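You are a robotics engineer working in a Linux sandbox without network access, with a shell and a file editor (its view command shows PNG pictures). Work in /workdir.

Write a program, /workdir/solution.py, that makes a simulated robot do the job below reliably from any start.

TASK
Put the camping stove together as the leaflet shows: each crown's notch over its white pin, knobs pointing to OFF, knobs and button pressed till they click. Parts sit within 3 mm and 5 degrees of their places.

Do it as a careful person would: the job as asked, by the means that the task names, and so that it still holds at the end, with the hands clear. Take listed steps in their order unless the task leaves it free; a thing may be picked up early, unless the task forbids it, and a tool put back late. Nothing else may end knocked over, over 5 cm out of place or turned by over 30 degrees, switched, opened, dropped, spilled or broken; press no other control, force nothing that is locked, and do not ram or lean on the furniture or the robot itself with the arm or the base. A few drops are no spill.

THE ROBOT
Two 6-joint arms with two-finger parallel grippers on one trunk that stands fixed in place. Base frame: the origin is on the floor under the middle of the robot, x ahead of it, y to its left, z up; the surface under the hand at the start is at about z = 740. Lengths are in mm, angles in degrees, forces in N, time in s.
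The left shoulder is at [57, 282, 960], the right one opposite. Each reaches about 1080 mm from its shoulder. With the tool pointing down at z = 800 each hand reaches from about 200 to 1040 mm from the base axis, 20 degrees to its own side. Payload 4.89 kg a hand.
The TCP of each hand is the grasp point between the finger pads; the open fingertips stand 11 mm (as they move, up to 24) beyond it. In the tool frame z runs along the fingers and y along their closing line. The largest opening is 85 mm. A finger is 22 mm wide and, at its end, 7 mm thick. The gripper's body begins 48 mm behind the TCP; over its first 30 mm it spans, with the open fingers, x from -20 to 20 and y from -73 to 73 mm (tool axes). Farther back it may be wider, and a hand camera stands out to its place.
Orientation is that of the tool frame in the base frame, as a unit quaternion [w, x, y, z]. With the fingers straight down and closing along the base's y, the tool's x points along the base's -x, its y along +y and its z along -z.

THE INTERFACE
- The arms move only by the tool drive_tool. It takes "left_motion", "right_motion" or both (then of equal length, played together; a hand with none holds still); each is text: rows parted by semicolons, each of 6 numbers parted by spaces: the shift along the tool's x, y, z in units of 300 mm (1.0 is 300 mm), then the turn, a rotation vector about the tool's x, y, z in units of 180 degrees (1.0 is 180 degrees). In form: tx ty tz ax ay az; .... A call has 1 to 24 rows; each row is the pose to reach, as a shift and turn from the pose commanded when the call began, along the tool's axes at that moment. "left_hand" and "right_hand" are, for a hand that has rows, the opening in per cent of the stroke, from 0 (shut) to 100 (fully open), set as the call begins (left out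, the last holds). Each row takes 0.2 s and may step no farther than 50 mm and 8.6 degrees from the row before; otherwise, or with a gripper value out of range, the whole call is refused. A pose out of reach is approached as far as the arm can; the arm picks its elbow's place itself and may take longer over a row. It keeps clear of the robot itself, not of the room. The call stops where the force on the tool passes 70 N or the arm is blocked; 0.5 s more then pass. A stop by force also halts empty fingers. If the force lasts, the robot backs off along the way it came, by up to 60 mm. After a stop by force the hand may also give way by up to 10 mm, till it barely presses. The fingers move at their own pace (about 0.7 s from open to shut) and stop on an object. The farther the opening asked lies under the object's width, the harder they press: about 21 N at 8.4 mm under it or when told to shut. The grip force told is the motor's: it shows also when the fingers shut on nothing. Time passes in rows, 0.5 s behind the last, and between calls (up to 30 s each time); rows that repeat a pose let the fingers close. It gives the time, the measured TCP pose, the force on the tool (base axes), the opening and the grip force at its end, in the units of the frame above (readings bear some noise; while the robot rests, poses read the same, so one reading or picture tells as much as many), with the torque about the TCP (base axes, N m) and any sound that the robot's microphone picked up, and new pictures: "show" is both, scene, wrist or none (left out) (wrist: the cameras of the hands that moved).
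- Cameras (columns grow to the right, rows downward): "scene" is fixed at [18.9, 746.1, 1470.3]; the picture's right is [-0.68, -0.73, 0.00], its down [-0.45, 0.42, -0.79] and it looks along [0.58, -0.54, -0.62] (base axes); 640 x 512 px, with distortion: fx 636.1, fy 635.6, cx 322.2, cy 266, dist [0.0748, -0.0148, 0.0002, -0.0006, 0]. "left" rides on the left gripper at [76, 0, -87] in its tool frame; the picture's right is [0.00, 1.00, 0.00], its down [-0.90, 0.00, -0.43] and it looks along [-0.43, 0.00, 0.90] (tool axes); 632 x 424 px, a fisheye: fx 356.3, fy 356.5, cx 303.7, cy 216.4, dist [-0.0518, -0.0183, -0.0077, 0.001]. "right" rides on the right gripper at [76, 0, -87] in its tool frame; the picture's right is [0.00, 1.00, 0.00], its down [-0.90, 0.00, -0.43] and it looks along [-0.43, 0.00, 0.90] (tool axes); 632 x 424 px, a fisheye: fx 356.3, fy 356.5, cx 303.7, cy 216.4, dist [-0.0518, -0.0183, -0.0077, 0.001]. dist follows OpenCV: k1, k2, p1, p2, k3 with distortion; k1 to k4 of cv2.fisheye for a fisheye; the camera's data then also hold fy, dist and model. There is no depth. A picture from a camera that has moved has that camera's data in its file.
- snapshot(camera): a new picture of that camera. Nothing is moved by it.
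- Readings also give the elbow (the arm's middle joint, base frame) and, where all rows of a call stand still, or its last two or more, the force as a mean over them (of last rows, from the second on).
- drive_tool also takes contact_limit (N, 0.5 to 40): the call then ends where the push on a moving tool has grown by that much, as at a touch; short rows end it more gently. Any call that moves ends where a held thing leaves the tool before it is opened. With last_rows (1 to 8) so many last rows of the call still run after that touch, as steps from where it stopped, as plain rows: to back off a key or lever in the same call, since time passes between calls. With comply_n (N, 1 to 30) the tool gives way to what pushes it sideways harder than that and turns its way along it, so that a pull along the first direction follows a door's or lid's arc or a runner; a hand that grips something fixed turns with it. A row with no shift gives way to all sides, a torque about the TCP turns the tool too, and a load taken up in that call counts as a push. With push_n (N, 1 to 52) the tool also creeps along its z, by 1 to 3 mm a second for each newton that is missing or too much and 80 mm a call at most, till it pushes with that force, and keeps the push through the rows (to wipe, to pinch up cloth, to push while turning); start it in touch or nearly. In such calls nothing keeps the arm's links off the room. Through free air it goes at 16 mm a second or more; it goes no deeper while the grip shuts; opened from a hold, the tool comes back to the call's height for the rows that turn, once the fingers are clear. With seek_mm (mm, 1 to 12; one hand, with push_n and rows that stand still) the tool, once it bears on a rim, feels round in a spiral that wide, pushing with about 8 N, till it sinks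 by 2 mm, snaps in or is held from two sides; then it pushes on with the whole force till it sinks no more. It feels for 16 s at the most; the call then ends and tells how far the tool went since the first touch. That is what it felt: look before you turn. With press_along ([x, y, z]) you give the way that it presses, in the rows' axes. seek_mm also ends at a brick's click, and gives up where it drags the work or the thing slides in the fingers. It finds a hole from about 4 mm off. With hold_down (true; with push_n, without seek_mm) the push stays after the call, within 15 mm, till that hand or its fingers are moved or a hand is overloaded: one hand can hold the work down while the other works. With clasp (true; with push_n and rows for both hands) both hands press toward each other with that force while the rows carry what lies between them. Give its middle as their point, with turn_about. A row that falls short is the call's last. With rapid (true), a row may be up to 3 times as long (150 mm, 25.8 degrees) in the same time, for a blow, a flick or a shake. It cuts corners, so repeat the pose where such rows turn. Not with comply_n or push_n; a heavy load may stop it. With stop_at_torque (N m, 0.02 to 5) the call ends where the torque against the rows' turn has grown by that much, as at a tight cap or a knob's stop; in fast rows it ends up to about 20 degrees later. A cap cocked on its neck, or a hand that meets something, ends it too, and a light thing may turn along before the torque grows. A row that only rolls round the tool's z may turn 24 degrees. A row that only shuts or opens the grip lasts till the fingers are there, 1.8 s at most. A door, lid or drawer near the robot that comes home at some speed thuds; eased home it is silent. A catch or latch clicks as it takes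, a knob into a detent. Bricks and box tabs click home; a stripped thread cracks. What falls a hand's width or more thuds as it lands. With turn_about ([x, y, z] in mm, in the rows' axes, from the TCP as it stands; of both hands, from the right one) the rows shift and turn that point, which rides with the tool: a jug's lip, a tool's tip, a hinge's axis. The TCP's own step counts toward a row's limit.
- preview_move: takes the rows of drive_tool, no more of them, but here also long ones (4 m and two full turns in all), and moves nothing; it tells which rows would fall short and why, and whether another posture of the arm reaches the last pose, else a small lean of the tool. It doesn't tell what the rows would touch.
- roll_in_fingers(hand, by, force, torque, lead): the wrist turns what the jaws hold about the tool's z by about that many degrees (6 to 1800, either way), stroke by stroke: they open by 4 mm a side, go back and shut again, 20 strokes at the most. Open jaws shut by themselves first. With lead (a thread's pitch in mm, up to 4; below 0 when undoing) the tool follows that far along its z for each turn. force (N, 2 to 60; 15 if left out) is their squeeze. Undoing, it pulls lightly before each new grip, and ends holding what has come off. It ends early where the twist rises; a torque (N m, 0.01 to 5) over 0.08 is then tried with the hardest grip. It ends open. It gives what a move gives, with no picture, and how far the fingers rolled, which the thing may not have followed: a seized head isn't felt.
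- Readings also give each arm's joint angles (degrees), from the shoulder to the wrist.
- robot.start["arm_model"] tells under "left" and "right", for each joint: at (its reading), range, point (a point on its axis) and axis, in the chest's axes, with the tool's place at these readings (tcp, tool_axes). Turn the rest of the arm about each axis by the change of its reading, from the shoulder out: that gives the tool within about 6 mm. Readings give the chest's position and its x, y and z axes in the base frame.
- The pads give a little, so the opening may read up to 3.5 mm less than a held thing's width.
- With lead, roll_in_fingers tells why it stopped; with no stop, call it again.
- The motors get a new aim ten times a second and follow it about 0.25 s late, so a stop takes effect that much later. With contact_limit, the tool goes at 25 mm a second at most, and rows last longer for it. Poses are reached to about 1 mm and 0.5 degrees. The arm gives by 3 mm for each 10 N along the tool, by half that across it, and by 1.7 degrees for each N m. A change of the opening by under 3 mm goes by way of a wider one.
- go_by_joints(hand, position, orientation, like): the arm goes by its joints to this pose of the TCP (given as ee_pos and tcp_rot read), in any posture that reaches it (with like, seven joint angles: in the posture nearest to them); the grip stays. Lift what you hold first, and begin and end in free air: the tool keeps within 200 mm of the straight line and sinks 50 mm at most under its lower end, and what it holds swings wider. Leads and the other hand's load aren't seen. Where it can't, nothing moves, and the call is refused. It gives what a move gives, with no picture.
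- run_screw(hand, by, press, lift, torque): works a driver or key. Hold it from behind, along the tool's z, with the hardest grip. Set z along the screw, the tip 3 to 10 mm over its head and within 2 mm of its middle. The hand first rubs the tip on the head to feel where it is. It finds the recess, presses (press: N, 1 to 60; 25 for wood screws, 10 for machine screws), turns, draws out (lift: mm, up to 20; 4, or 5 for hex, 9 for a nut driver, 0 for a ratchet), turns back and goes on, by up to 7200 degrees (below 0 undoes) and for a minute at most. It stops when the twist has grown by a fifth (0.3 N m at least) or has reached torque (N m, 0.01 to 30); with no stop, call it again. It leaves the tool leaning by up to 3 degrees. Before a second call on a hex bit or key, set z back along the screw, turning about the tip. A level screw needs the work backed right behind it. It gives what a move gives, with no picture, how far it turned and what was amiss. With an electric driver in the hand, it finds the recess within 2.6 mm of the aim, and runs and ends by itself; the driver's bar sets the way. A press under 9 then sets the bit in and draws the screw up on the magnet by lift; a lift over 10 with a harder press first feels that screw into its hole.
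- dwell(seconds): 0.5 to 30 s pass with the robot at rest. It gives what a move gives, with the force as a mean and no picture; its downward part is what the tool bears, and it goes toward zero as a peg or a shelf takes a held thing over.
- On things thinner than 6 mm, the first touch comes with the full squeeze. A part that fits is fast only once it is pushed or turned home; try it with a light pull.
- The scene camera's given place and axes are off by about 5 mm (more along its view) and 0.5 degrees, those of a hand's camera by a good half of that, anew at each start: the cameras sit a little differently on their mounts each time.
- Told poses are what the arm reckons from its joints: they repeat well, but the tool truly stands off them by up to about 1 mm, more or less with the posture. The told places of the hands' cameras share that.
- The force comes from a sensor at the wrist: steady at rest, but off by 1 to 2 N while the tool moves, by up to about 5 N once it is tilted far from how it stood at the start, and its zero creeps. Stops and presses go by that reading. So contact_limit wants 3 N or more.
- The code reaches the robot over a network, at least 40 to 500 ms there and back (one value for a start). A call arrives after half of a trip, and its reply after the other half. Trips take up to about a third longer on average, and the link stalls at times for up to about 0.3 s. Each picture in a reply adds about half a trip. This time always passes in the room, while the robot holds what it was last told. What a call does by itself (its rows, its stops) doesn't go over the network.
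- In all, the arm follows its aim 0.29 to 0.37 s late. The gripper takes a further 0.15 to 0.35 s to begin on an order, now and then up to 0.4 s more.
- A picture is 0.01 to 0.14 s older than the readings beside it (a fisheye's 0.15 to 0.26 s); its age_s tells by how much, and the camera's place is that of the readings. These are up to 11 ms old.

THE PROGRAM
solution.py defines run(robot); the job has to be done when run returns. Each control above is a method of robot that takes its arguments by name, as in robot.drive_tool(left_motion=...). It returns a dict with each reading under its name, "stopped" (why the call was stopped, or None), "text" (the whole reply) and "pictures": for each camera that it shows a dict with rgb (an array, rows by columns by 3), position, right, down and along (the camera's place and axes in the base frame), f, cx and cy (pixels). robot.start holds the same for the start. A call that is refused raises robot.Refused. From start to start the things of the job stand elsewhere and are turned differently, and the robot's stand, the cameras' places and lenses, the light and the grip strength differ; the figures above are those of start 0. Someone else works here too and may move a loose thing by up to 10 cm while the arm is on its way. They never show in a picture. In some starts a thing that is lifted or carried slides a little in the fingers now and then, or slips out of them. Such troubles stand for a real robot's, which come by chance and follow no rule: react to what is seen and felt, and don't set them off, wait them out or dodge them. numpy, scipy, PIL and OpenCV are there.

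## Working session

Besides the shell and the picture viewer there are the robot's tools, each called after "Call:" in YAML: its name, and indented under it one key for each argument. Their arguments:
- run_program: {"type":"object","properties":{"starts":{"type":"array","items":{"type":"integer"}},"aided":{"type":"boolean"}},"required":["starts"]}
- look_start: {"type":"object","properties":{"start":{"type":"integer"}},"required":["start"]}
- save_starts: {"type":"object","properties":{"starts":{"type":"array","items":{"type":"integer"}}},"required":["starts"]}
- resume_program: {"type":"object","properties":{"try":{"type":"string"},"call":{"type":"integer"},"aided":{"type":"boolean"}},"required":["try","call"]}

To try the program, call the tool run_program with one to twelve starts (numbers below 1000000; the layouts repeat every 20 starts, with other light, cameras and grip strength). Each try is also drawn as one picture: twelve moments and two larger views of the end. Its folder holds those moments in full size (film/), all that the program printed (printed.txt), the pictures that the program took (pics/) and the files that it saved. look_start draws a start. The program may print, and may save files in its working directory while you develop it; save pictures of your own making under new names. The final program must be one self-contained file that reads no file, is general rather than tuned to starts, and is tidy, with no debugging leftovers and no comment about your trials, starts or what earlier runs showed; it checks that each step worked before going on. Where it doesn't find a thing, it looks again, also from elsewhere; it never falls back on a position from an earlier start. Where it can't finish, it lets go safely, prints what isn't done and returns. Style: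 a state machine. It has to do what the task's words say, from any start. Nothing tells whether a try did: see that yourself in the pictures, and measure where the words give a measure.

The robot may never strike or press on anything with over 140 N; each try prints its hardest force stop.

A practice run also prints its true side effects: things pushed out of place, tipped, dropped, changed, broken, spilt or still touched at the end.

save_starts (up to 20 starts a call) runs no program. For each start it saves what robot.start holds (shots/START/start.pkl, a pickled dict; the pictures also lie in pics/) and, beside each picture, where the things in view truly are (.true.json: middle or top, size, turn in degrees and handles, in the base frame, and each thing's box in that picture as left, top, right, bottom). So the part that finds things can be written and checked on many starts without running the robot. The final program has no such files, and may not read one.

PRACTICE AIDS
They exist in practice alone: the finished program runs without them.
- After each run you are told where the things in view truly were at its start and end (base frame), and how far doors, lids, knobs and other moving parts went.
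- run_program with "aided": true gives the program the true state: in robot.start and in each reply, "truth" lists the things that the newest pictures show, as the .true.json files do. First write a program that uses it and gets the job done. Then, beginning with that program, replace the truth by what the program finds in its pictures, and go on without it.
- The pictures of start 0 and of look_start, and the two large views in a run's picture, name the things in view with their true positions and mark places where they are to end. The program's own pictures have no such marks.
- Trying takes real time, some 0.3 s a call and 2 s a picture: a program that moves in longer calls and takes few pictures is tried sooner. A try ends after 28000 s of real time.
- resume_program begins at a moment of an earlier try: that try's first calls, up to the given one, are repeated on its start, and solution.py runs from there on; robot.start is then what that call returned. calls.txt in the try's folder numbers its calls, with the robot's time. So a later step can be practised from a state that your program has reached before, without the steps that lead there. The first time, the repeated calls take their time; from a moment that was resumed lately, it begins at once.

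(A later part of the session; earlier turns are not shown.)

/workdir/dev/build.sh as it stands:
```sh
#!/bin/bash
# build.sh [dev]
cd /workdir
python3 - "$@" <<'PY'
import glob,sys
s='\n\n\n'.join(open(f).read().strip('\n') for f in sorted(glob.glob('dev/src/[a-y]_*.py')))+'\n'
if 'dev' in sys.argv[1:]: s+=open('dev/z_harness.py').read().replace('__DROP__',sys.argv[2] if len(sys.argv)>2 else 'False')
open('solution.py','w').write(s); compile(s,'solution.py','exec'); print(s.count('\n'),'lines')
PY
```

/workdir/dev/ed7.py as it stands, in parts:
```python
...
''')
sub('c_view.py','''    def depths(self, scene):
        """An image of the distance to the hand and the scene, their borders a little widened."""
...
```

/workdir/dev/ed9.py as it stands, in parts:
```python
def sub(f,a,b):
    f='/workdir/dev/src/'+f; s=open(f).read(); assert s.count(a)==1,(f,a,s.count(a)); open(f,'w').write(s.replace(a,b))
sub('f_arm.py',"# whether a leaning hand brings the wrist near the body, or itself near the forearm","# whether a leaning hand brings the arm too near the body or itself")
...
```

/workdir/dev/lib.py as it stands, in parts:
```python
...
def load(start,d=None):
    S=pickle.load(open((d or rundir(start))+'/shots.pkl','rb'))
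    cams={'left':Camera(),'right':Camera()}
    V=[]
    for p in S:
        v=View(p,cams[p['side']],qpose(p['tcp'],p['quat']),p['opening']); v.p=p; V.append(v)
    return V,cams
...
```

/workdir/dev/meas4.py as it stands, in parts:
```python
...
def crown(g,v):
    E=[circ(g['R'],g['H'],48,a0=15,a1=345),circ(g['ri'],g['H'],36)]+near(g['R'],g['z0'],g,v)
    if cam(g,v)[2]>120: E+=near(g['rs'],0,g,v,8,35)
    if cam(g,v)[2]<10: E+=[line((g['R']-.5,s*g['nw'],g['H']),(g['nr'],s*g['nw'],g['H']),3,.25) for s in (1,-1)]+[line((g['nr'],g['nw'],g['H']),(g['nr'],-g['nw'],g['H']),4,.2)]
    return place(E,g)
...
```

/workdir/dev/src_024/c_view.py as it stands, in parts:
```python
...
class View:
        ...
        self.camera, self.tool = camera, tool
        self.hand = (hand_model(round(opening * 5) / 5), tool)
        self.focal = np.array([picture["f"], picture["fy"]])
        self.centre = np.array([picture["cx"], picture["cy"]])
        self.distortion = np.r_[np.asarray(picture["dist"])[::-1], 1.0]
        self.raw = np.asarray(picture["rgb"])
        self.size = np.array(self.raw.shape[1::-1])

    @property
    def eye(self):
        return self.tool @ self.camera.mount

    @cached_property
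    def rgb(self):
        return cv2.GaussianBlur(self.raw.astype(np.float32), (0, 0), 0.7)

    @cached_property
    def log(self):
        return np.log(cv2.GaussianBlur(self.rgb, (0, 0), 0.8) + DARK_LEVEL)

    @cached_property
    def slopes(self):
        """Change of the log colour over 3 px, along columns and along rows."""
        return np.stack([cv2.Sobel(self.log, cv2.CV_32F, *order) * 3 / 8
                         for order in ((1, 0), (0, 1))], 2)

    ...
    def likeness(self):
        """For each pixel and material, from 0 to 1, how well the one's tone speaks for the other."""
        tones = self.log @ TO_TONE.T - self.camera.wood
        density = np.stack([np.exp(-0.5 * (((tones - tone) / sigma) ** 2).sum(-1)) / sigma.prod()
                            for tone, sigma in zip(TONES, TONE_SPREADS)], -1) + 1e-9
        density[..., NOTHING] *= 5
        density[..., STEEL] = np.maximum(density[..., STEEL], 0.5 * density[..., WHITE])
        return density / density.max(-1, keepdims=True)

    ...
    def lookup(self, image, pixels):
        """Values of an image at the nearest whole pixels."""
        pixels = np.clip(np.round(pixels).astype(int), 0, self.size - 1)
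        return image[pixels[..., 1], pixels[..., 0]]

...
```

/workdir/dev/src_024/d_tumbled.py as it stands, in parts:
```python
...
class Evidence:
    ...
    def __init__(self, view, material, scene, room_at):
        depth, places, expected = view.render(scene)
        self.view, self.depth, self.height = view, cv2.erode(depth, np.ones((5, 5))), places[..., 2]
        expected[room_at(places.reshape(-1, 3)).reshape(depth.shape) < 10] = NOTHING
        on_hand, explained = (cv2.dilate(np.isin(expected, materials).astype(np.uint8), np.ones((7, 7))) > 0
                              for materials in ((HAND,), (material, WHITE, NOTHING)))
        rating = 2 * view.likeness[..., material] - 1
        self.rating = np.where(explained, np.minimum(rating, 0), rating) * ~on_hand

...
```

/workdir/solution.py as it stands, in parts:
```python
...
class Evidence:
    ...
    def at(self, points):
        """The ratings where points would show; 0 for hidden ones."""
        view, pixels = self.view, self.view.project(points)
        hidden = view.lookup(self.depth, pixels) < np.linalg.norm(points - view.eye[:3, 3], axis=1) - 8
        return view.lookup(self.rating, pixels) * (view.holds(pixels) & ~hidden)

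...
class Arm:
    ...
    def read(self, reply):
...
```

View /workdir/runs/029_start51/film.png

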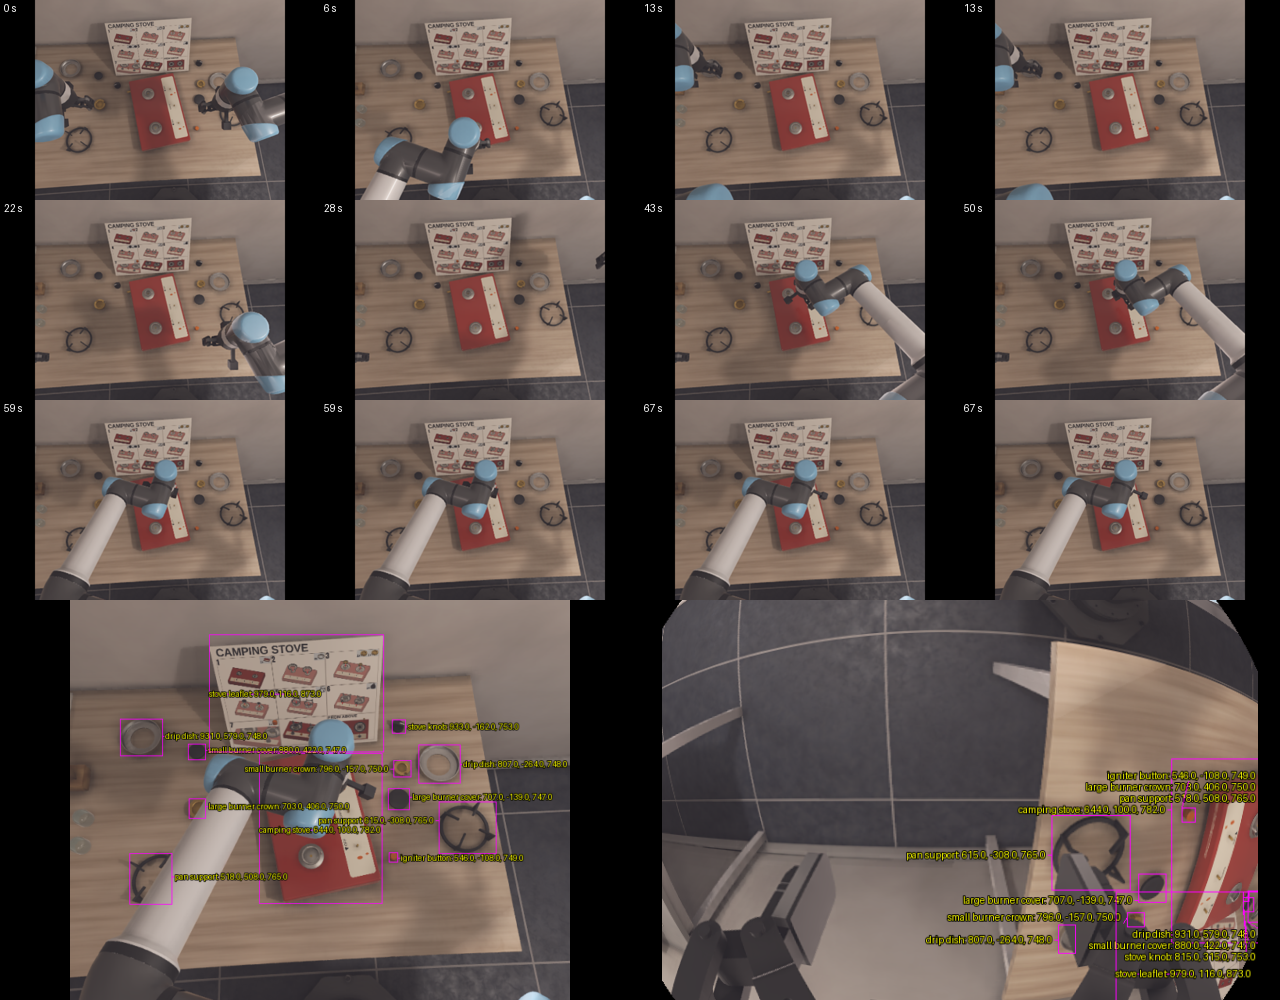

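```bash
cd /workdir; cat > dev/ed10.py <<'E'
def sub(f,a,b):
    f='/workdir/dev/src/'+f; s=open(f).read(); assert s.count(a)==1,(f,a,s.count(a)); open(f,'w').write(s.replace(a,b))
sub('c_view.py','''    @cached_property
    def log(self):''','''    @property
    def log(self):''')
sub('c_view.py','''        return np.stack([cv2.Sobel(self.log, cv2.CV_32F, *order) * 3 / 8
                         for order in ((1, 0), (0, 1))], 2)''','''        return np.stack([cv2.Sobel(self.log, cv2.CV_32F, *order) * 3 / 8
                         for order in ((1, 0), (0, 1))], 2).astype(np.float16)''')
sub('c_view.py','''        return density / density.max(-1, keepdims=True)''','''        return (density / density.max(-1, keepdims=True)).astype(np.float16)''')
sub('c_view.py','''        return image[pixels[..., 1], pixels[..., 0]]''','''        return image[pixels[..., 1], pixels[..., 0]].astype(np.float32)''')
sub('d_tumbled.py','''2 * view.likeness[..., material] - 1''','''2 * view.likeness[..., material].astype(np.float32) - 1''')
E
python3 dev/ed10.py; bash dev/build.sh; grep -n "lookup(" solution.py | cut -c1-150; sed -n 8,40p dev/src/d_tumbled.py; awk 'length>110' solution.py
OMP_NUM_THREADS=1 timeout 170 python3 dev/v4.py 029_start51 solution &
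python3 - <<'E'
import glob,re
for d in sorted(glob.glob('/workdir/runs/02[49]_start*')):
    try: t=[float(l.split()[1]) for l in open(d+'/calls.txt')]
    except Exception: continue
    print(d[-11:],len(t),len(glob.glob(d+'/pics/*.png')),[(i+1,round(b-a)) for i,(a,b) in enumerate(zip(t,t[1:])) if b-a>14][:14])
E
wait
```

```text
2024 lines
476:    def lookup(self, image, pixels):
548:        change = np.einsum("nsic,ni->nsc", self.view.lookup(self.view.slopes, pixels), self.normals)
658:        clear = view.holds(pixels, 20) & (view.lookup(view.depths([]), pixels) > 300)
659:        tones.append(view.lookup(view.log, pixels[clear]) @ TO_TONE.T)
682:            seen = view.holds(pixels, 8) & (view.lookup(depths, pixels) > distance - 12)
684:            yield view.lookup(view.likeness, pixels), weight.astype(np.float32)[:, None]
743:        eye, rays, likeness = view.eye[:3, 3], view.rays(pixels), view.lookup(view.likeness, pixels)
894:        hidden = view.lookup(self.depth, pixels) < np.linalg.norm(points - view.eye[:3, 3], axis=1) - 8
895:        return view.lookup(self.rating, pixels) * (view.holds(pixels) & ~hidden)
class Evidence:
    """A view's pixels rated from -1 to 1 for showing something of a material that the scene lacks."""

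    def __init__(self, view, material, scene, room_at):
        depth, places, expected = view.render(scene)
        self.view, self.depth, self.height = view, cv2.erode(depth, np.ones((5, 5))), places[..., 2]
        expected[room_at(places.reshape(-1, 3)).reshape(depth.shape) < 10] = NOTHING
        on_hand, explained = (cv2.dilate(np.isin(expected, materials).astype(np.uint8), np.ones((7, 7))) > 0
                              for materials in ((HAND,), (material, WHITE, NOTHING)))
        rating = 2 * view.likeness[..., material].astype(np.float32) - 1
        self.rating = np.where(explained, np.minimum(rating, 0), rating) * ~on_hand

    def at(self, points):
        """The ratings where points would show; 0 for hidden ones."""
        view, pixels = self.view, self.view.project(points)
        hidden = view.lookup(self.depth, pixels) < np.linalg.norm(points - view.eye[:3, 3], axis=1) - 8
        return view.lookup(self.rating, pixels) * (view.holds(pixels) & ~hidden)

    def matcher(self, model, middle, shifts):
        """A function that gives, for an attitude, the rated area of the silhouette at each shift."""
        view, eye = self.view, self.view.eye[:3, 3]
        scale = view.focal[0] / np.linalg.norm(middle - eye)
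        pitch, centre = max(1.0, model.extent * scale / 30), view.project(middle)
        own = int(model.extent * scale / pitch) + 1
        moved = (view.project(middle + shifts) - centre) / pitch
        wide = own + int(np.abs(moved).max()) + 2
        pixels = centre + pitch * grid(*[np.arange(-wide, wide + 1)] * 2).reshape(2 * wide + 1, -1, 2)
        rating = np.where(self.height > middle[2], np.maximum(self.rating, 0), self.rating)
        rating = view.sample(cv2.GaussianBlur(rating, (0, 0), pitch / 2), pixels) * view.holds(pixels)
        rays = view.rays(pixels[wide - own:wide + own + 1, wide - own:wide + own + 1].reshape(-1, 2))

        def match(attitude):
            pose = pose_at(middle - attitude @ model.middle, rotation=attitude)
024_start42 177 65 [(17, 35)]
024_start44 211 76 [(17, 34), (63, 32)]
024_start45 182 66 [(17, 35)]
024_start47 181 68 [(17, 36)]
024_start48 14326 43 [(17, 35), (75, 26)]
024_start49 199 75 [(17, 36)]
029_start50 177 65 []
029_start51 17 17 []
029_start52 285 120 [(102, 16), (119, 17), (197, 36), (202, 36), (207, 36), (222, 15), (227, 36)]
029_start54 201 74 []
029_start56 177 66 []
029_start58 193 69 []
import 121 MB peak, now 122 1s
balance 181 MB peak, now 181 2s
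stove 268 MB peak, now 268 8s
leaflet 275 MB peak, now 275 9s
calib 276 MB peak, now 276 15s
find 360 MB peak, now 360 58s
room 361 MB peak, now 361 59s
[('left drip dish', [805.6, -264.2]), ('right drip dish', [929.4, 577.5]), ('large crown', [702.3, 404.9]), ('small crown', [795.7, -157.2]), ('large cover', [706.6, -139.5]), ('small cover', [878.7, 420.9]), ('left pan support', [614.6, -307.8]), ('right pan support', [517.8, 506.2]), ('left knob', [814.9, 313.5]), ('right knob', None), ('igniter button', [545.7, -108.7])]
```

View /workdir/runs/029_start52/film.png

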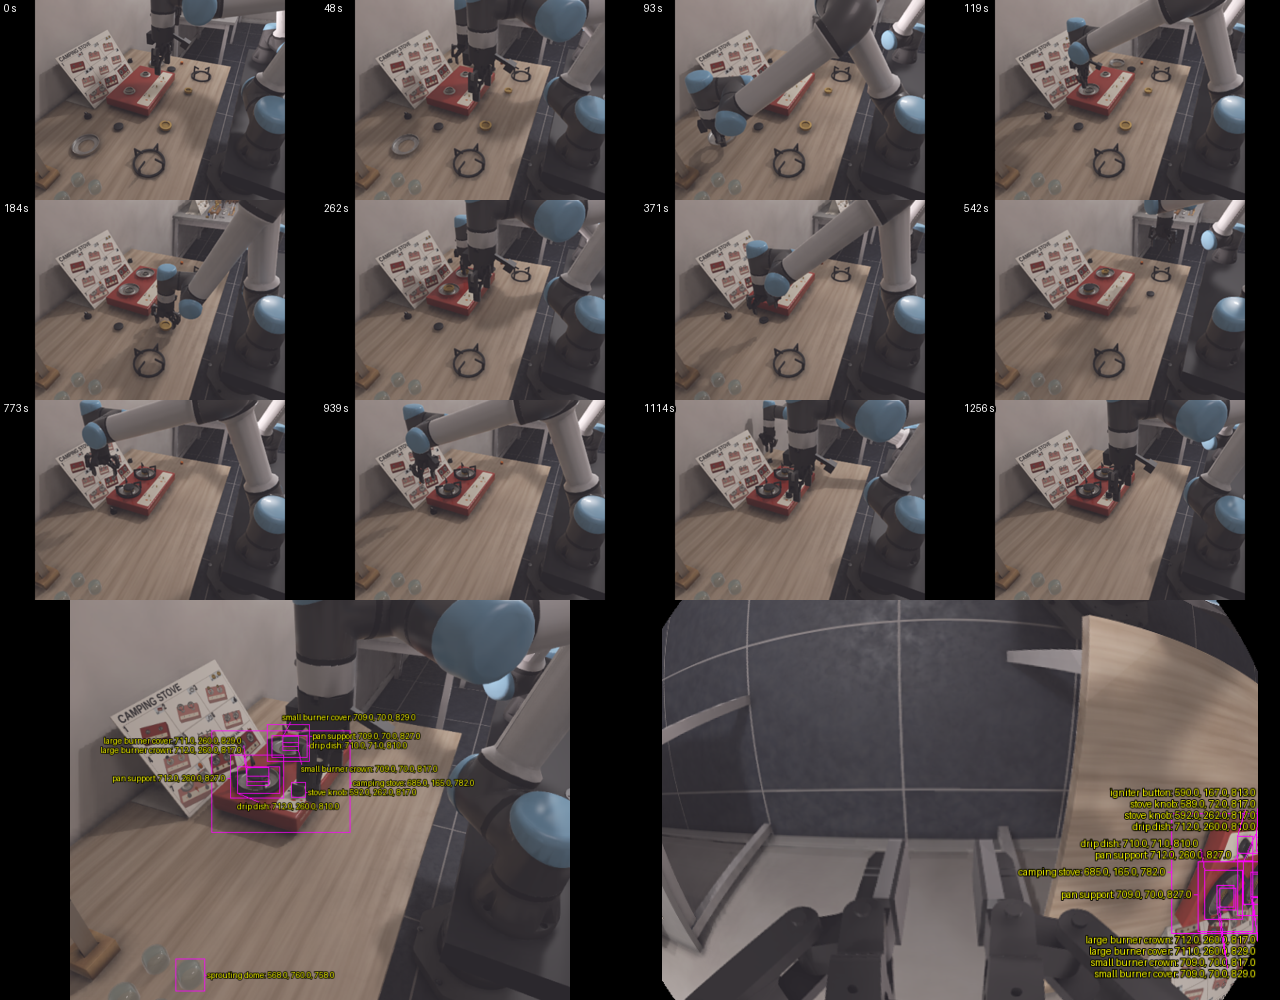

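Call:
run_program:
  starts: [63,71,73,75,77,79]
  aided: false

```text
start 63: the program ran to its end; ended at 640 s after 193 calls; force stops 0; side effects: none; picture: runs/030_start63/film.png
truly, at the start (base frame, mm): camping stove middle [595.0, -20.0, 782.0], turned -90.0 degrees; drip dish middle [806.0, 409.0, 748.0], turned 86.0 degrees; pan support middle [605.0, 421.0, 765.0], turned -178.0 degrees; large burner crown middle [404.0, 181.0, 750.0], turned -56.0 degrees; large burner cover middle [629.0, -261.0, 747.0], turned 88.0 degrees; drip dish middle [879.0, -421.0, 748.0], turned 75.0 degrees; pan support middle [611.0, -427.0, 765.0], turned 146.0 degrees; small burner crown middle [371.0, -152.0, 750.0], turned 115.0 degrees; small burner cover middle [498.0, 257.0, 747.0], turned 90.0 degrees; stove knob middle [704.0, 213.0, 753.0], turned -116.0 degrees; stove knob middle [888.0, -255.0, 753.0], turned 108.0 degrees; igniter button middle [833.0, -212.0, 749.0], turned 117.0 degrees; stove leaflet middle [860.0, 72.0, 873.0], turned -90.0 degrees; lamp post middle [708.0, 595.0, 831.0], turned -90.0 degrees; sprouting dome middle [593.0, 560.0, 758.0], turned 90.0 degrees
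truly, at the end (base frame, mm): camping stove middle [595.0, -20.0, 782.0], turned -90.0 degrees; drip dish middle [620.0, 74.0, 810.0], turned 56.0 degrees; pan support middle [620.0, 74.0, 827.0], turned 90.0 degrees; large burner crown middle [620.0, 74.0, 817.0], turned -89.0 degrees; large burner cover middle [620.0, 75.0, 829.0], turned 118.0 degrees; drip dish middle [619.0, -116.0, 810.0], turned 105.0 degrees; pan support middle [619.0, -116.0, 827.0], turned 180.0 degrees; small burner crown middle [619.0, -116.0, 817.0], turned -91.0 degrees; small burner cover middle [619.0, -116.0, 829.0], turned 60.0 degrees; stove knob middle [499.0, -115.0, 817.0], turned -90.0 degrees; stove knob middle [500.0, 75.0, 817.0], turned -90.0 degrees; igniter button middle [500.0, -20.0, 813.0], turned 115.0 degrees; sprouting dome middle [593.0, 560.0, 758.0], turned 90.0 degrees; sprouting dome middle [593.0, 635.0, 758.0], turned 90.0 degrees; lamp post middle [708.0, 595.0, 831.0], turned -90.0 degrees
The stove is put together.

start 71: the program ran to its end; ended at 686 s after 210 calls; force stops 0; side effects: none; picture: runs/030_start71/film.png
truly, at the start (base frame, mm): camping stove middle [644.0, 100.0, 782.0], turned 10.0 degrees; drip dish middle [931.0, 579.0, 748.0], turned 9.0 degrees; pan support middle [518.0, 508.0, 765.0], turned 9.0 degrees; large burner crown middle [703.0, 406.0, 750.0], turned 23.0 degrees; large burner cover middle [707.0, -139.0, 747.0], turned 98.0 degrees; drip dish middle [807.0, -264.0, 748.0], turned -172.0 degrees; pan support middle [615.0, -308.0, 765.0], turned -166.0 degrees; small burner crown middle [796.0, -157.0, 750.0], turned -69.0 degrees; small burner cover middle [880.0, 422.0, 747.0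], turned 70.0 degrees; stove knob middle [815.0, 315.0, 753.0], turned 27.0 degrees; stove knob middle [933.0, -162.0, 753.0], turned 157.0 degrees; igniter button middle [546.0, -108.0, 749.0], turned 93.0 degrees; sprouting dome middle [618.0, 710.0, 758.0], turned 90.0 degrees; sprouting dome middle [693.0, 710.0, 758.0], turned 90.0 degrees; lamp post middle [808.0, 745.0, 831.0], turned -90.0 degrees; sprouting dome middle [618.0, 785.0, 758.0], turned 90.0 degrees
truly, at the end (base frame, mm): camping stove middle [644.0, 100.0, 782.0], turned 9.0 degrees; drip dish middle [734.0, 141.0, 810.0], turned -27.0 degrees; pan support middle [733.0, 141.0, 827.0], turned -81.0 degrees; large burner crown middle [547.0, 109.0, 817.0], turned 10.0 degrees; large burner cover middle [547.0, 108.0, 829.0], turned 127.0 degrees; drip dish middle [546.0, 110.0, 810.0], turned -128.0 degrees; pan support middle [547.0, 109.0, 827.0], turned -171.0 degrees; small burner crown middle [734.0, 140.0, 817.0], turned 12.0 degrees; small burner cover middle [734.0, 140.0, 829.0], turned 49.0 degrees; stove knob middle [566.0, -9.0, 817.0], turned 9.0 degrees; stove knob middle [754.0, 22.0, 817.0], turned 10.0 degrees; igniter button middle [660.0, 6.0, 813.0], turned 57.0 degrees; sprouting dome middle [618.0, 710.0, 758.0], turned 90.0 degrees
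The stove is put together.

start 73: the program ran to its end; ended at 684 s after 211 calls; force stops 0; side effects: none; picture: runs/030_start73/film.png
truly, at the start (base frame, mm): camping stove middle [678.0, -20.0, 782.0], turned -90.0 degrees; drip dish middle [769.0, 287.0, 748.0], turned 6.0 degrees; pan support middle [493.0, 361.0, 765.0], turned -105.0 degrees; large burner crown middle [408.0, 23.0, 750.0], turned 48.0 degrees; large burner cover middle [609.0, -281.0, 747.0], turned -138.0 degrees; drip dish middle [932.0, -429.0, 748.0], turned 69.0 degrees; pan support middle [550.0, -429.0, 765.0], turned 149.0 degrees; small burner crown middle [444.0, -243.0, 750.0], turned -99.0 degrees; small burner cover middle [660.0, 272.0, 747.0], turned 170.0 degrees; stove knob middle [507.0, 141.0, 753.0], turned 98.0 degrees; stove knob middle [733.0, -256.0, 753.0], turned 131.0 degrees; igniter button middle [713.0, -350.0, 749.0], turned -145.0 degrees; lamp post middle [758.0, 595.0, 831.0], turned -90.0 degrees; sprouting dome middle [643.0, 560.0, 758.0], turned 90.0 degrees; sprouting dome middle [568.0, 560.0, 758.0], turned 90.0 degrees; post block middle [758.0, 595.0, 758.0], turned -90.0 degrees
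truly, at the end (base frame, mm): camping stove middle [678.0, -20.0, 782.0], turned -90.0 degrees; drip dish middle [704.0, 75.0, 810.0], turned -8.0 degrees; pan support middle [703.0, 75.0, 827.0], turned -90.0 degrees; large burner crown middle [703.0, 76.0, 817.0], turned -89.0 degrees; large burner cover middle [703.0, 76.0, 829.0], turned -108.0 degrees; drip dish middle [703.0, -116.0, 810.0], turned 99.0 degrees; pan support middle [703.0, -115.0, 827.0], turned 180.0 degrees; small burner crown middle [703.0, -116.0, 817.0], turned -90.0 degrees; small burner cover middle [703.0, -115.0, 829.0], turned 112.0 degrees; stove knob middle [583.0, 75.0, 817.0], turned -90.0 degrees; stove knob middle [583.0, -115.0, 817.0], turned -90.0 degrees; igniter button middle [583.0, -20.0, 813.0], turned -114.0 degrees; sprouting dome middle [568.0, 560.0, 758.0], turned 90.0 degrees; sprouting dome middle [643.0, 560.0, 758.0], turned 90.0 degrees; sprouting dome middle [643.0, 635.0, 758.0], turned 90.0 degrees; lamp post middle [758.0, 595.0, 831.0], turned -90.0 degrees
The stove is put together.

start 75: the program ran to its end; ended at 572 s after 183 calls; force stops 0; side effects: none; picture: runs/030_start75/film.png
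truly, at the start (base frame, mm): camping stove middle [680.0, 13.0, 782.0], turned -92.0 degrees; drip dish middle [902.0, 355.0, 748.0], turned -29.0 degrees; pan support middle [556.0, 445.0, 765.0], turned -55.0 degrees; large burner crown middle [596.0, 255.0, 750.0], turned 94.0 degrees; large burner cover middle [667.0, -232.0, 747.0], turned 108.0 degrees; drip dish middle [889.0, -403.0, 748.0], turned 99.0 degrees; pan support middle [528.0, -366.0, 765.0], turned 116.0 degrees; small burner crown middle [423.0, -150.0, 750.0], turned -48.0 degrees; small burner cover middle [692.0, 400.0, 747.0], turned 91.0 degrees; stove knob middle [708.0, 277.0, 753.0], turned 53.0 degrees; stove knob middle [804.0, -253.0, 753.0], turned -55.0 degrees; igniter button middle [864.0, -299.0, 749.0], turned -112.0 degrees; lamp post middle [758.0, 645.0, 831.0], turned -90.0 degrees; sprouting dome middle [643.0, 610.0, 758.0], turned 90.0 degrees; sprouting dome middle [568.0, 610.0, 758.0], turned 90.0 degrees; post block middle [758.0, 645.0, 758.0], turned -90.0 degrees
truly, at the end (base frame, mm): camping stove middle [680.0, 13.0, 782.0], turned -92.0 degrees; drip dish middle [707.0, 108.0, 810.0], turned -46.0 degrees; pan support middle [708.0, 106.0, 827.0], turned -92.0 degrees; large burner crown middle [708.0, 108.0, 817.0], turned -91.0 degrees; large burner cover middle [708.0, 108.0, 829.0], turned 151.0 degrees; drip dish middle [702.0, -82.0, 810.0], turned 127.0 degrees; pan support middle [702.0, -83.0, 827.0], turned 178.0 degrees; small burner crown middle [702.0, -82.0, 817.0], turned -91.0 degrees; small burner cover middle [702.0, -82.0, 829.0], turned 45.0 degrees; stove knob middle [588.0, 111.0, 817.0], turned -92.0 degrees; stove knob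 middle [582.0, -79.0, 817.0], turned -91.0 degrees; igniter button middle [585.0, 16.0, 813.0], turned -87.0 degrees; sprouting dome middle [568.0, 610.0, 758.0], turned 90.0 degrees; sprouting dome middle [568.0, 685.0, 758.0], turned 90.0 degrees; sprouting dome middle [643.0, 610.0, 758.0], turned 90.0 degrees; sprouting dome middle [643.0, 685.0, 758.0], turned 90.0 degrees
The stove is put together.

start 77: the program ran to its end; ended at 630 s after 189 calls; force stops 0; side effects: none; picture: runs/030_start77/film.png
truly, at the start (base frame, mm): camping stove middle [576.0, 113.0, 782.0], turned 98.0 degrees; drip dish middle [970.0, 536.0, 748.0], turned 155.0 degrees; pan support middle [653.0, 554.0, 765.0], turned 97.0 degrees; large burner crown middle [468.0, 384.0, 750.0], turned -116.0 degrees; large burner cover middle [798.0, -163.0, 747.0], turned 104.0 degrees; drip dish middle [779.0, -286.0, 748.0], turned -113.0 degrees; pan support middle [592.0, -275.0, 765.0], turned 90.0 degrees; small burner crown middle [813.0, 25.0, 750.0], turned 156.0 degrees; small burner cover middle [601.0, 416.0, 747.0], turned 150.0 degrees; stove knob middle [807.0, 397.0, 753.0], turned -130.0 degrees; stove knob middle [930.0, -163.0, 753.0], turned -17.0 degrees; igniter button middle [620.0, -130.0, 749.0], turned 91.0 degrees; sprouting dome middle [618.0, 710.0, 758.0], turned 90.0 degrees
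truly, at the end (base frame, mm): camping stove middle [576.0, 113.0, 782.0], turned 98.0 degrees; drip dish middle [537.0, 203.0, 810.0], turned 134.0 degrees; pan support middle [538.0, 204.0, 827.0], turned 8.0 degrees; large burner crown middle [565.0, 15.0, 817.0], turned 98.0 degrees; large burner cover middle [565.0, 15.0, 829.0], turned 128.0 degrees; drip dish middle [565.0, 16.0, 810.0], turned -89.0 degrees; pan support middle [565.0, 15.0, 827.0], turned 98.0 degrees; small burner crown middle [538.0, 203.0, 817.0], turned 98.0 degrees; small burner cover middle [538.0, 203.0, 829.0], turned 128.0 degrees; stove knob middle [656.0, 221.0, 817.0], turned 100.0 degrees; stove knob middle [684.0, 33.0, 817.0], turned 98.0 degrees; igniter button middle [670.0, 127.0, 813.0], turned 69.0 degrees; sprouting dome middle [618.0, 710.0, 758.0], turned 90.0 degrees
The stove is put together.

start 79: the program ran to its end; ended at 624 s after 189 calls; force stops 0; side effects: none; picture: runs/030_start79/film.png
truly, at the start (base frame, mm): camping stove middle [728.0, 130.0, 782.0], turned -90.0 degrees; drip dish middle [723.0, 569.0, 748.0], turned -90.0 degrees; pan support middle [553.0, 523.0, 765.0], turned 146.0 degrees; large burner crown middle [775.0, 447.0, 750.0], turned 17.0 degrees; large burner cover middle [532.0, 74.0, 747.0], turned -123.0 degrees; drip dish middle [801.0, -195.0, 748.0], turned -111.0 degrees; pan support middle [592.0, -252.0, 765.0], turned 11.0 degrees; small burner crown middle [491.0, -52.0, 750.0], turned 152.0 degrees; small burner cover middle [772.0, 368.0, 747.0], turned 177.0 degrees; stove knob middle [838.0, 371.0, 753.0], turned 143.0 degrees; stove knob middle [1016.0, -141.0, 753.0], turned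 111.0 degrees; igniter button middle [834.0, -95.0, 749.0], turned 175.0 degrees; sprouting dome middle [618.0, 710.0, 758.0], turned 90.0 degrees; sprouting dome middle [693.0, 710.0, 758.0], turned 90.0 degrees
truly, at the end (base frame, mm): camping stove middle [728.0, 130.0, 782.0], turned -90.0 degrees; drip dish middle [753.0, 225.0, 810.0], turned -120.0 degrees; pan support middle [753.0, 225.0, 827.0], turned 90.0 degrees; large burner crown middle [753.0, 225.0, 817.0], turned -90.0 degrees; large burner cover middle [753.0, 225.0, 829.0], turned -108.0 degrees; drip dish middle [754.0, 35.0, 810.0], turned -96.0 degrees; pan support middle [754.0, 34.0, 827.0], turned 0.0 degrees; small burner crown middle [753.0, 35.0, 817.0], turned -91.0 degrees; small burner cover middle [753.0, 35.0, 829.0], turned -168.0 degrees; stove knob middle [633.0, 225.0, 817.0], turned -90.0 degrees; stove knob middle [633.0, 35.0, 817.0], turned -90.0 degrees; igniter button middle [633.0, 130.0, 813.0], turned 160.0 degrees; sprouting dome middle [618.0, 710.0, 758.0], turned 90.0 degrees
The stove is put together.
```

```bash
cd /workdir; cat > dev/v5.py <<'E'
import numpy as np
# stove(x,y,yaw); large: dish,crown(x,y,yaw),cover,support(x,y,yaw); small: same; knobs(x,y,yaw) x2; button
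R={52:((685,165,-91),[(712,260),(712,260,-90),(711,260),(712,260,-1)],[(710,71),(709,70,-91),(709,70),(709,70,-91)],[(592,262,-90),(589,72,-90)],(590,167)),
54:((535,140,173),[(626,103),(626,103,172),(626,103),(626,104,-7)],[(438,127),(437,127,171),(437,127),(437,127,83)],[(641,222,175),(453,246,172)],(547,234)),
56:((635,150,-90),[(661,245),(661,245,-90),(660,245),(661,245,-91)],[(659,55),(659,55,-91),(659,55),(659,54,-90)],[(541,246,-90),(539,56,-90)],(540,151)),
58:((567,-5,2),[(472,17),(472,16,3),(472,17),(471,17,-178)],[(662,22),(661,23,2),(661,23),(662,23,-178)],[(476,-103,2),(666,-97,2)],(571,-100)),
63:((595,-20,-90),[(620,74),(620,74,-89),(620,75),(620,74,90)],[(619,-116),(619,-116,-91),(619,-116),(619,-116,180)],[(500,75,-90),(499,-115,-90)],(500,-20)),
71:((644,100,9),[(546,110),(547,109,10),(547,108),(547,109,-171)],[(734,141),(734,140,12),(734,140),(733,141,-81)],[(566,-9,9),(754,22,10)],(660,6)),
73:((678,-20,-90),[(704,75),(703,76,-89),(703,76),(703,75,-90)],[(703,-116),(703,-116,-90),(703,-115),(703,-115,180)],[(583,75,-90),(583,-115,-90)],(583,-20)),
75:((680,13,-92),[(707,108),(708,108,-91),(708,108),(708,106,-92)],[(702,-82),(702,-82,-91),(702,-82),(702,-83,178)],[(588,111,-92),(582,-79,-91)],(585,16)),
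77:((576,113,98),[(565,16),(565,15,98),(565,15),(565,15,98)],[(537,203),(538,203,98),(538,203),(538,204,8)],[(684,33,98),(656,221,100)],(670,127)),
79:((728,130,-90),[(753,225),(753,225,-90),(753,225),(753,225,90)],[(754,35),(753,35,-91),(753,35),(754,34,0)],[(633,225,-90),(633,35,-90)],(633,130))}
for n,(s,L,S,K,B) in R.items():
    a=np.radians(s[2]+90); M=np.array([[np.cos(a),-np.sin(a)],[np.sin(a),np.cos(a)]]); at=lambda x,y: s[:2]+M@(x,y)
    it=[(p,at(25,95),per) for p,per in zip(L,(0,360,0,90))]+[(p,at(25,-95),per) for p,per in zip(S,(0,360,0,90))]+[(K[0],at(-95,95),360),(K[1],at(-95,-95),360),(B,at(-95,0),0)]
    print(n,'max mm %.1f'%max(np.linalg.norm(p[:2]-q) for p,q,_ in it),'max deg %.0f'%max(abs((p[2]-s[2]+per/2)%per-per/2) for p,q,per in it if per))
import cv2,glob
ims=[]
for n in R:
    d=glob.glob('/workdir/runs/0[23][90]_start%d'%n)[0]
    for f in sorted(glob.glob(d+'/pics/*t.png')):
        im=cv2.imread(f); g=im.mean(2)
        ref=np.percentile(g,80)
        if max(g[370:410,215:270].mean(),g[370:410,350:400].mean(),g[265:290,285:296].mean())<0.55*ref:
            c=cv2.resize(im[150:400,190:430],(144,150)); cv2.putText(c,'%d %s'%(n,f.split('/')[-1][:5]),(2,12),0,0.45,(0,255,255),1); ims.append(c)
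print(len(ims)); ims+=[np.zeros_like(ims[0])]*(-len(ims)%13)
cv2.imwrite('/workdir/dev/m.png',np.vstack([np.hstack(ims[i:i+13]) for i in range(0,len(ims),13)]))
E
python3 dev/v5.py; cmp solution.py runs/030_start63/solution.py && echo same
```

```text
52 max mm 2.2 max deg 1
54 max mm 0.7 max deg 2
56 max mm 1.4 max deg 1
58 max mm 1.6 max deg 1
63 max mm 1.4 max deg 1
71 max mm 2.0 max deg 3
73 max mm 1.0 max deg 1
75 max mm 1.6 max deg 1
77 max mm 1.2 max deg 2
79 max mm 1.4 max deg 1
140
same
```

View /workdir/dev/m.png

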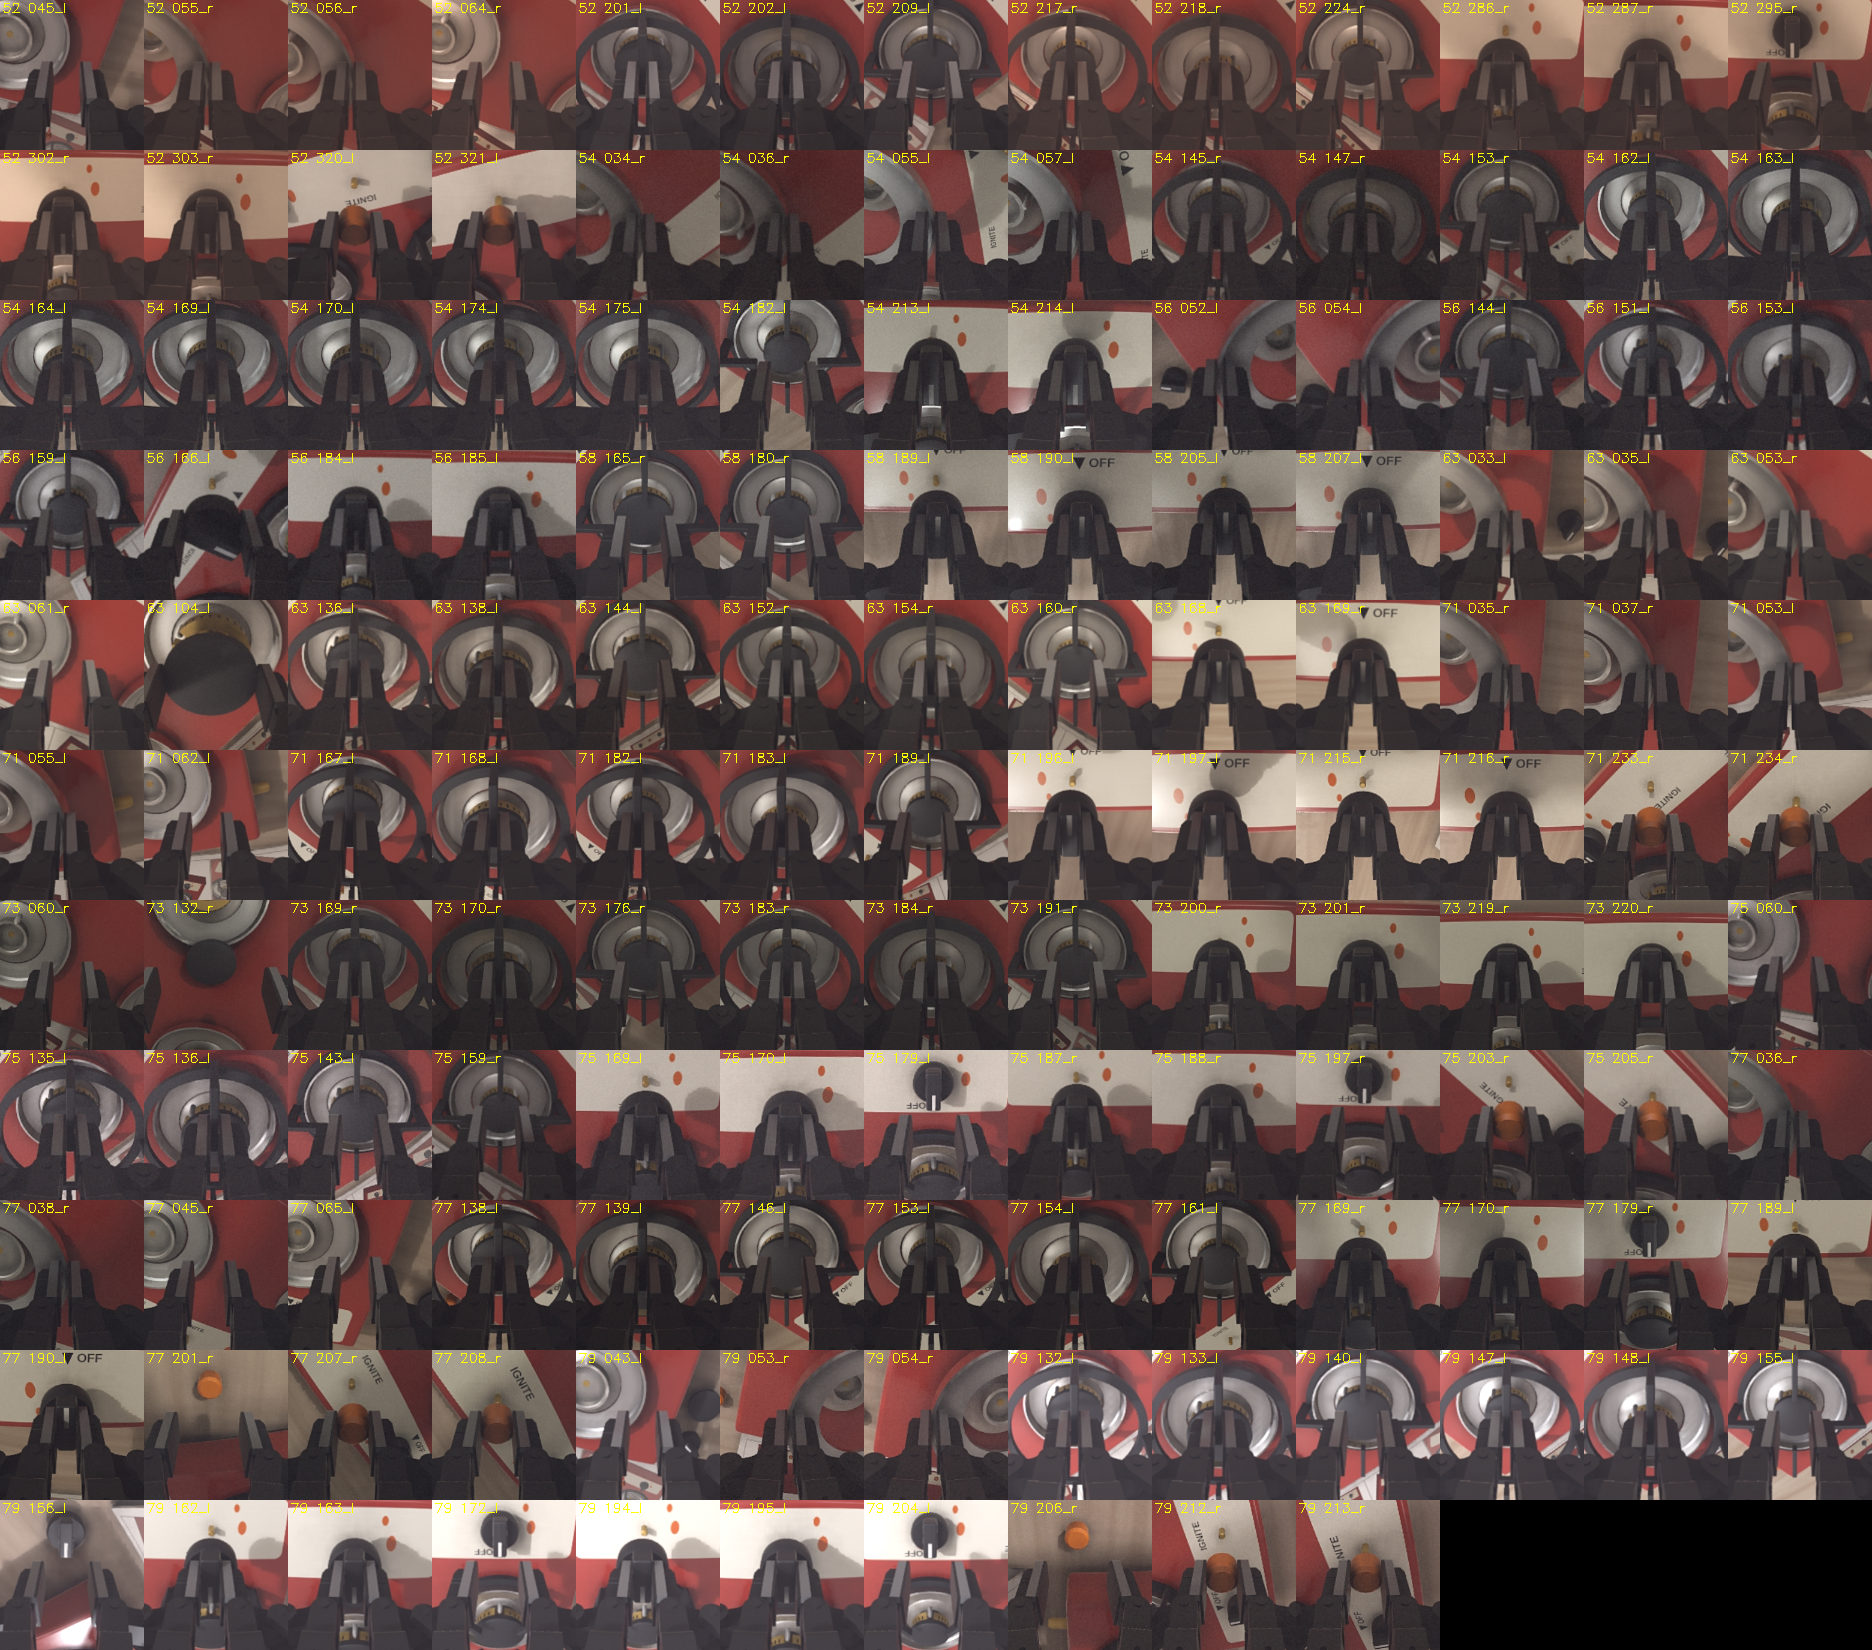

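```bash
cd /workdir; cat > dev/v6.py <<'E'
import cv2,glob,json,numpy as np
rows=[]
for n in (52,54,56,58,63,71,73,75,77,79):
    d=glob.glob('/workdir/runs/0[23][90]_start%d'%n)[0]
    fs=sorted(glob.glob(d+'/pics/*t.png'))[16:-4]
    z=[json.load(open(f[:-3]+'json'))['position'][2] for f in fs]
    high=[h>1070 for h in z]
    for i in range(len(fs)):
        if high[i] and not (i and high[i-1]):
            ims=[]
            for f in fs[max(i-2,0):i+1][:3]:
                c=cv2.resize(cv2.imread(f),(316,212)); cv2.putText(c,'%d %s'%(n,f.split('/')[-1][:5]),(2,14),0,0.5,(0,255,255),1); ims.append(c)
            ims+=[np.zeros_like(ims[0])]*(3-len(ims)); rows.append(np.hstack(ims))
print(len(rows)); rows+=[np.zeros_like(rows[0])]*(len(rows)%2)
cv2.imwrite('/workdir/dev/m.png',np.vstack([np.hstack(rows[i:i+2]) for i in range(0,len(rows),2)]))
E
python3 dev/v6.py
```

```text
10
```

View /workdir/dev/m.png

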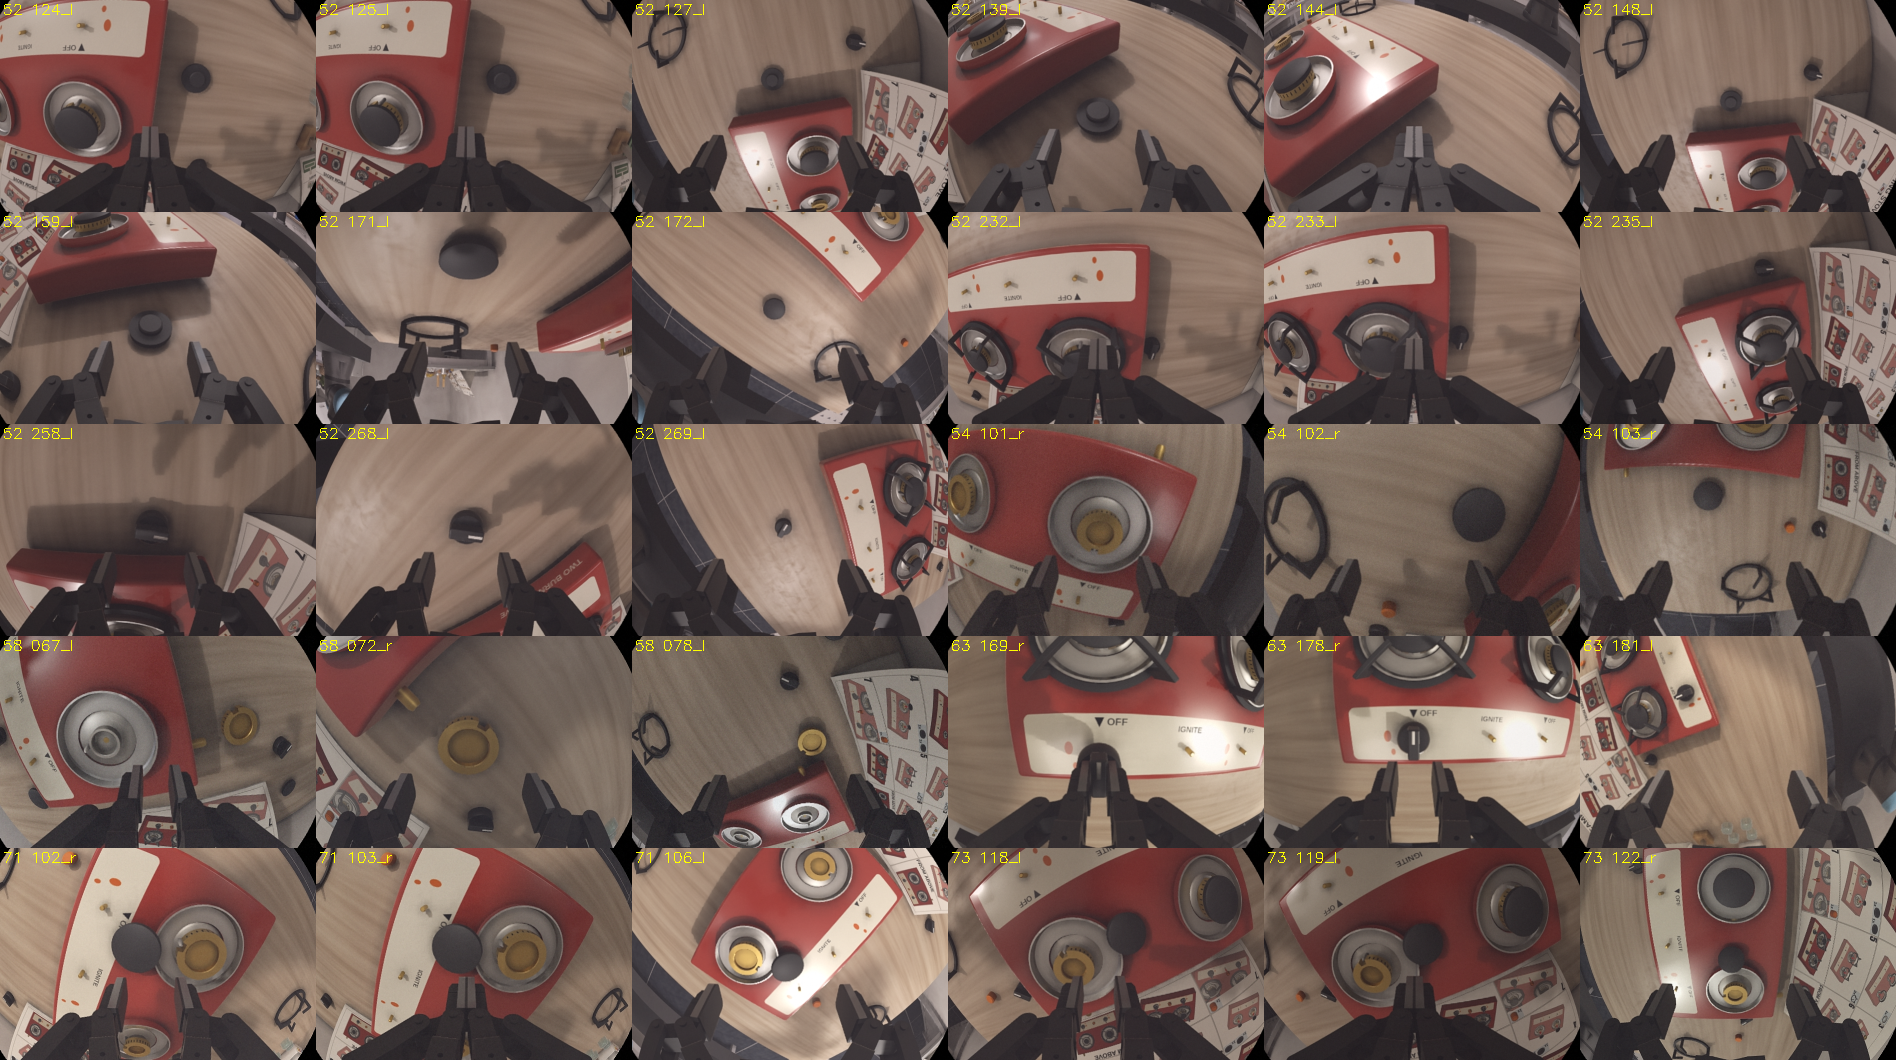

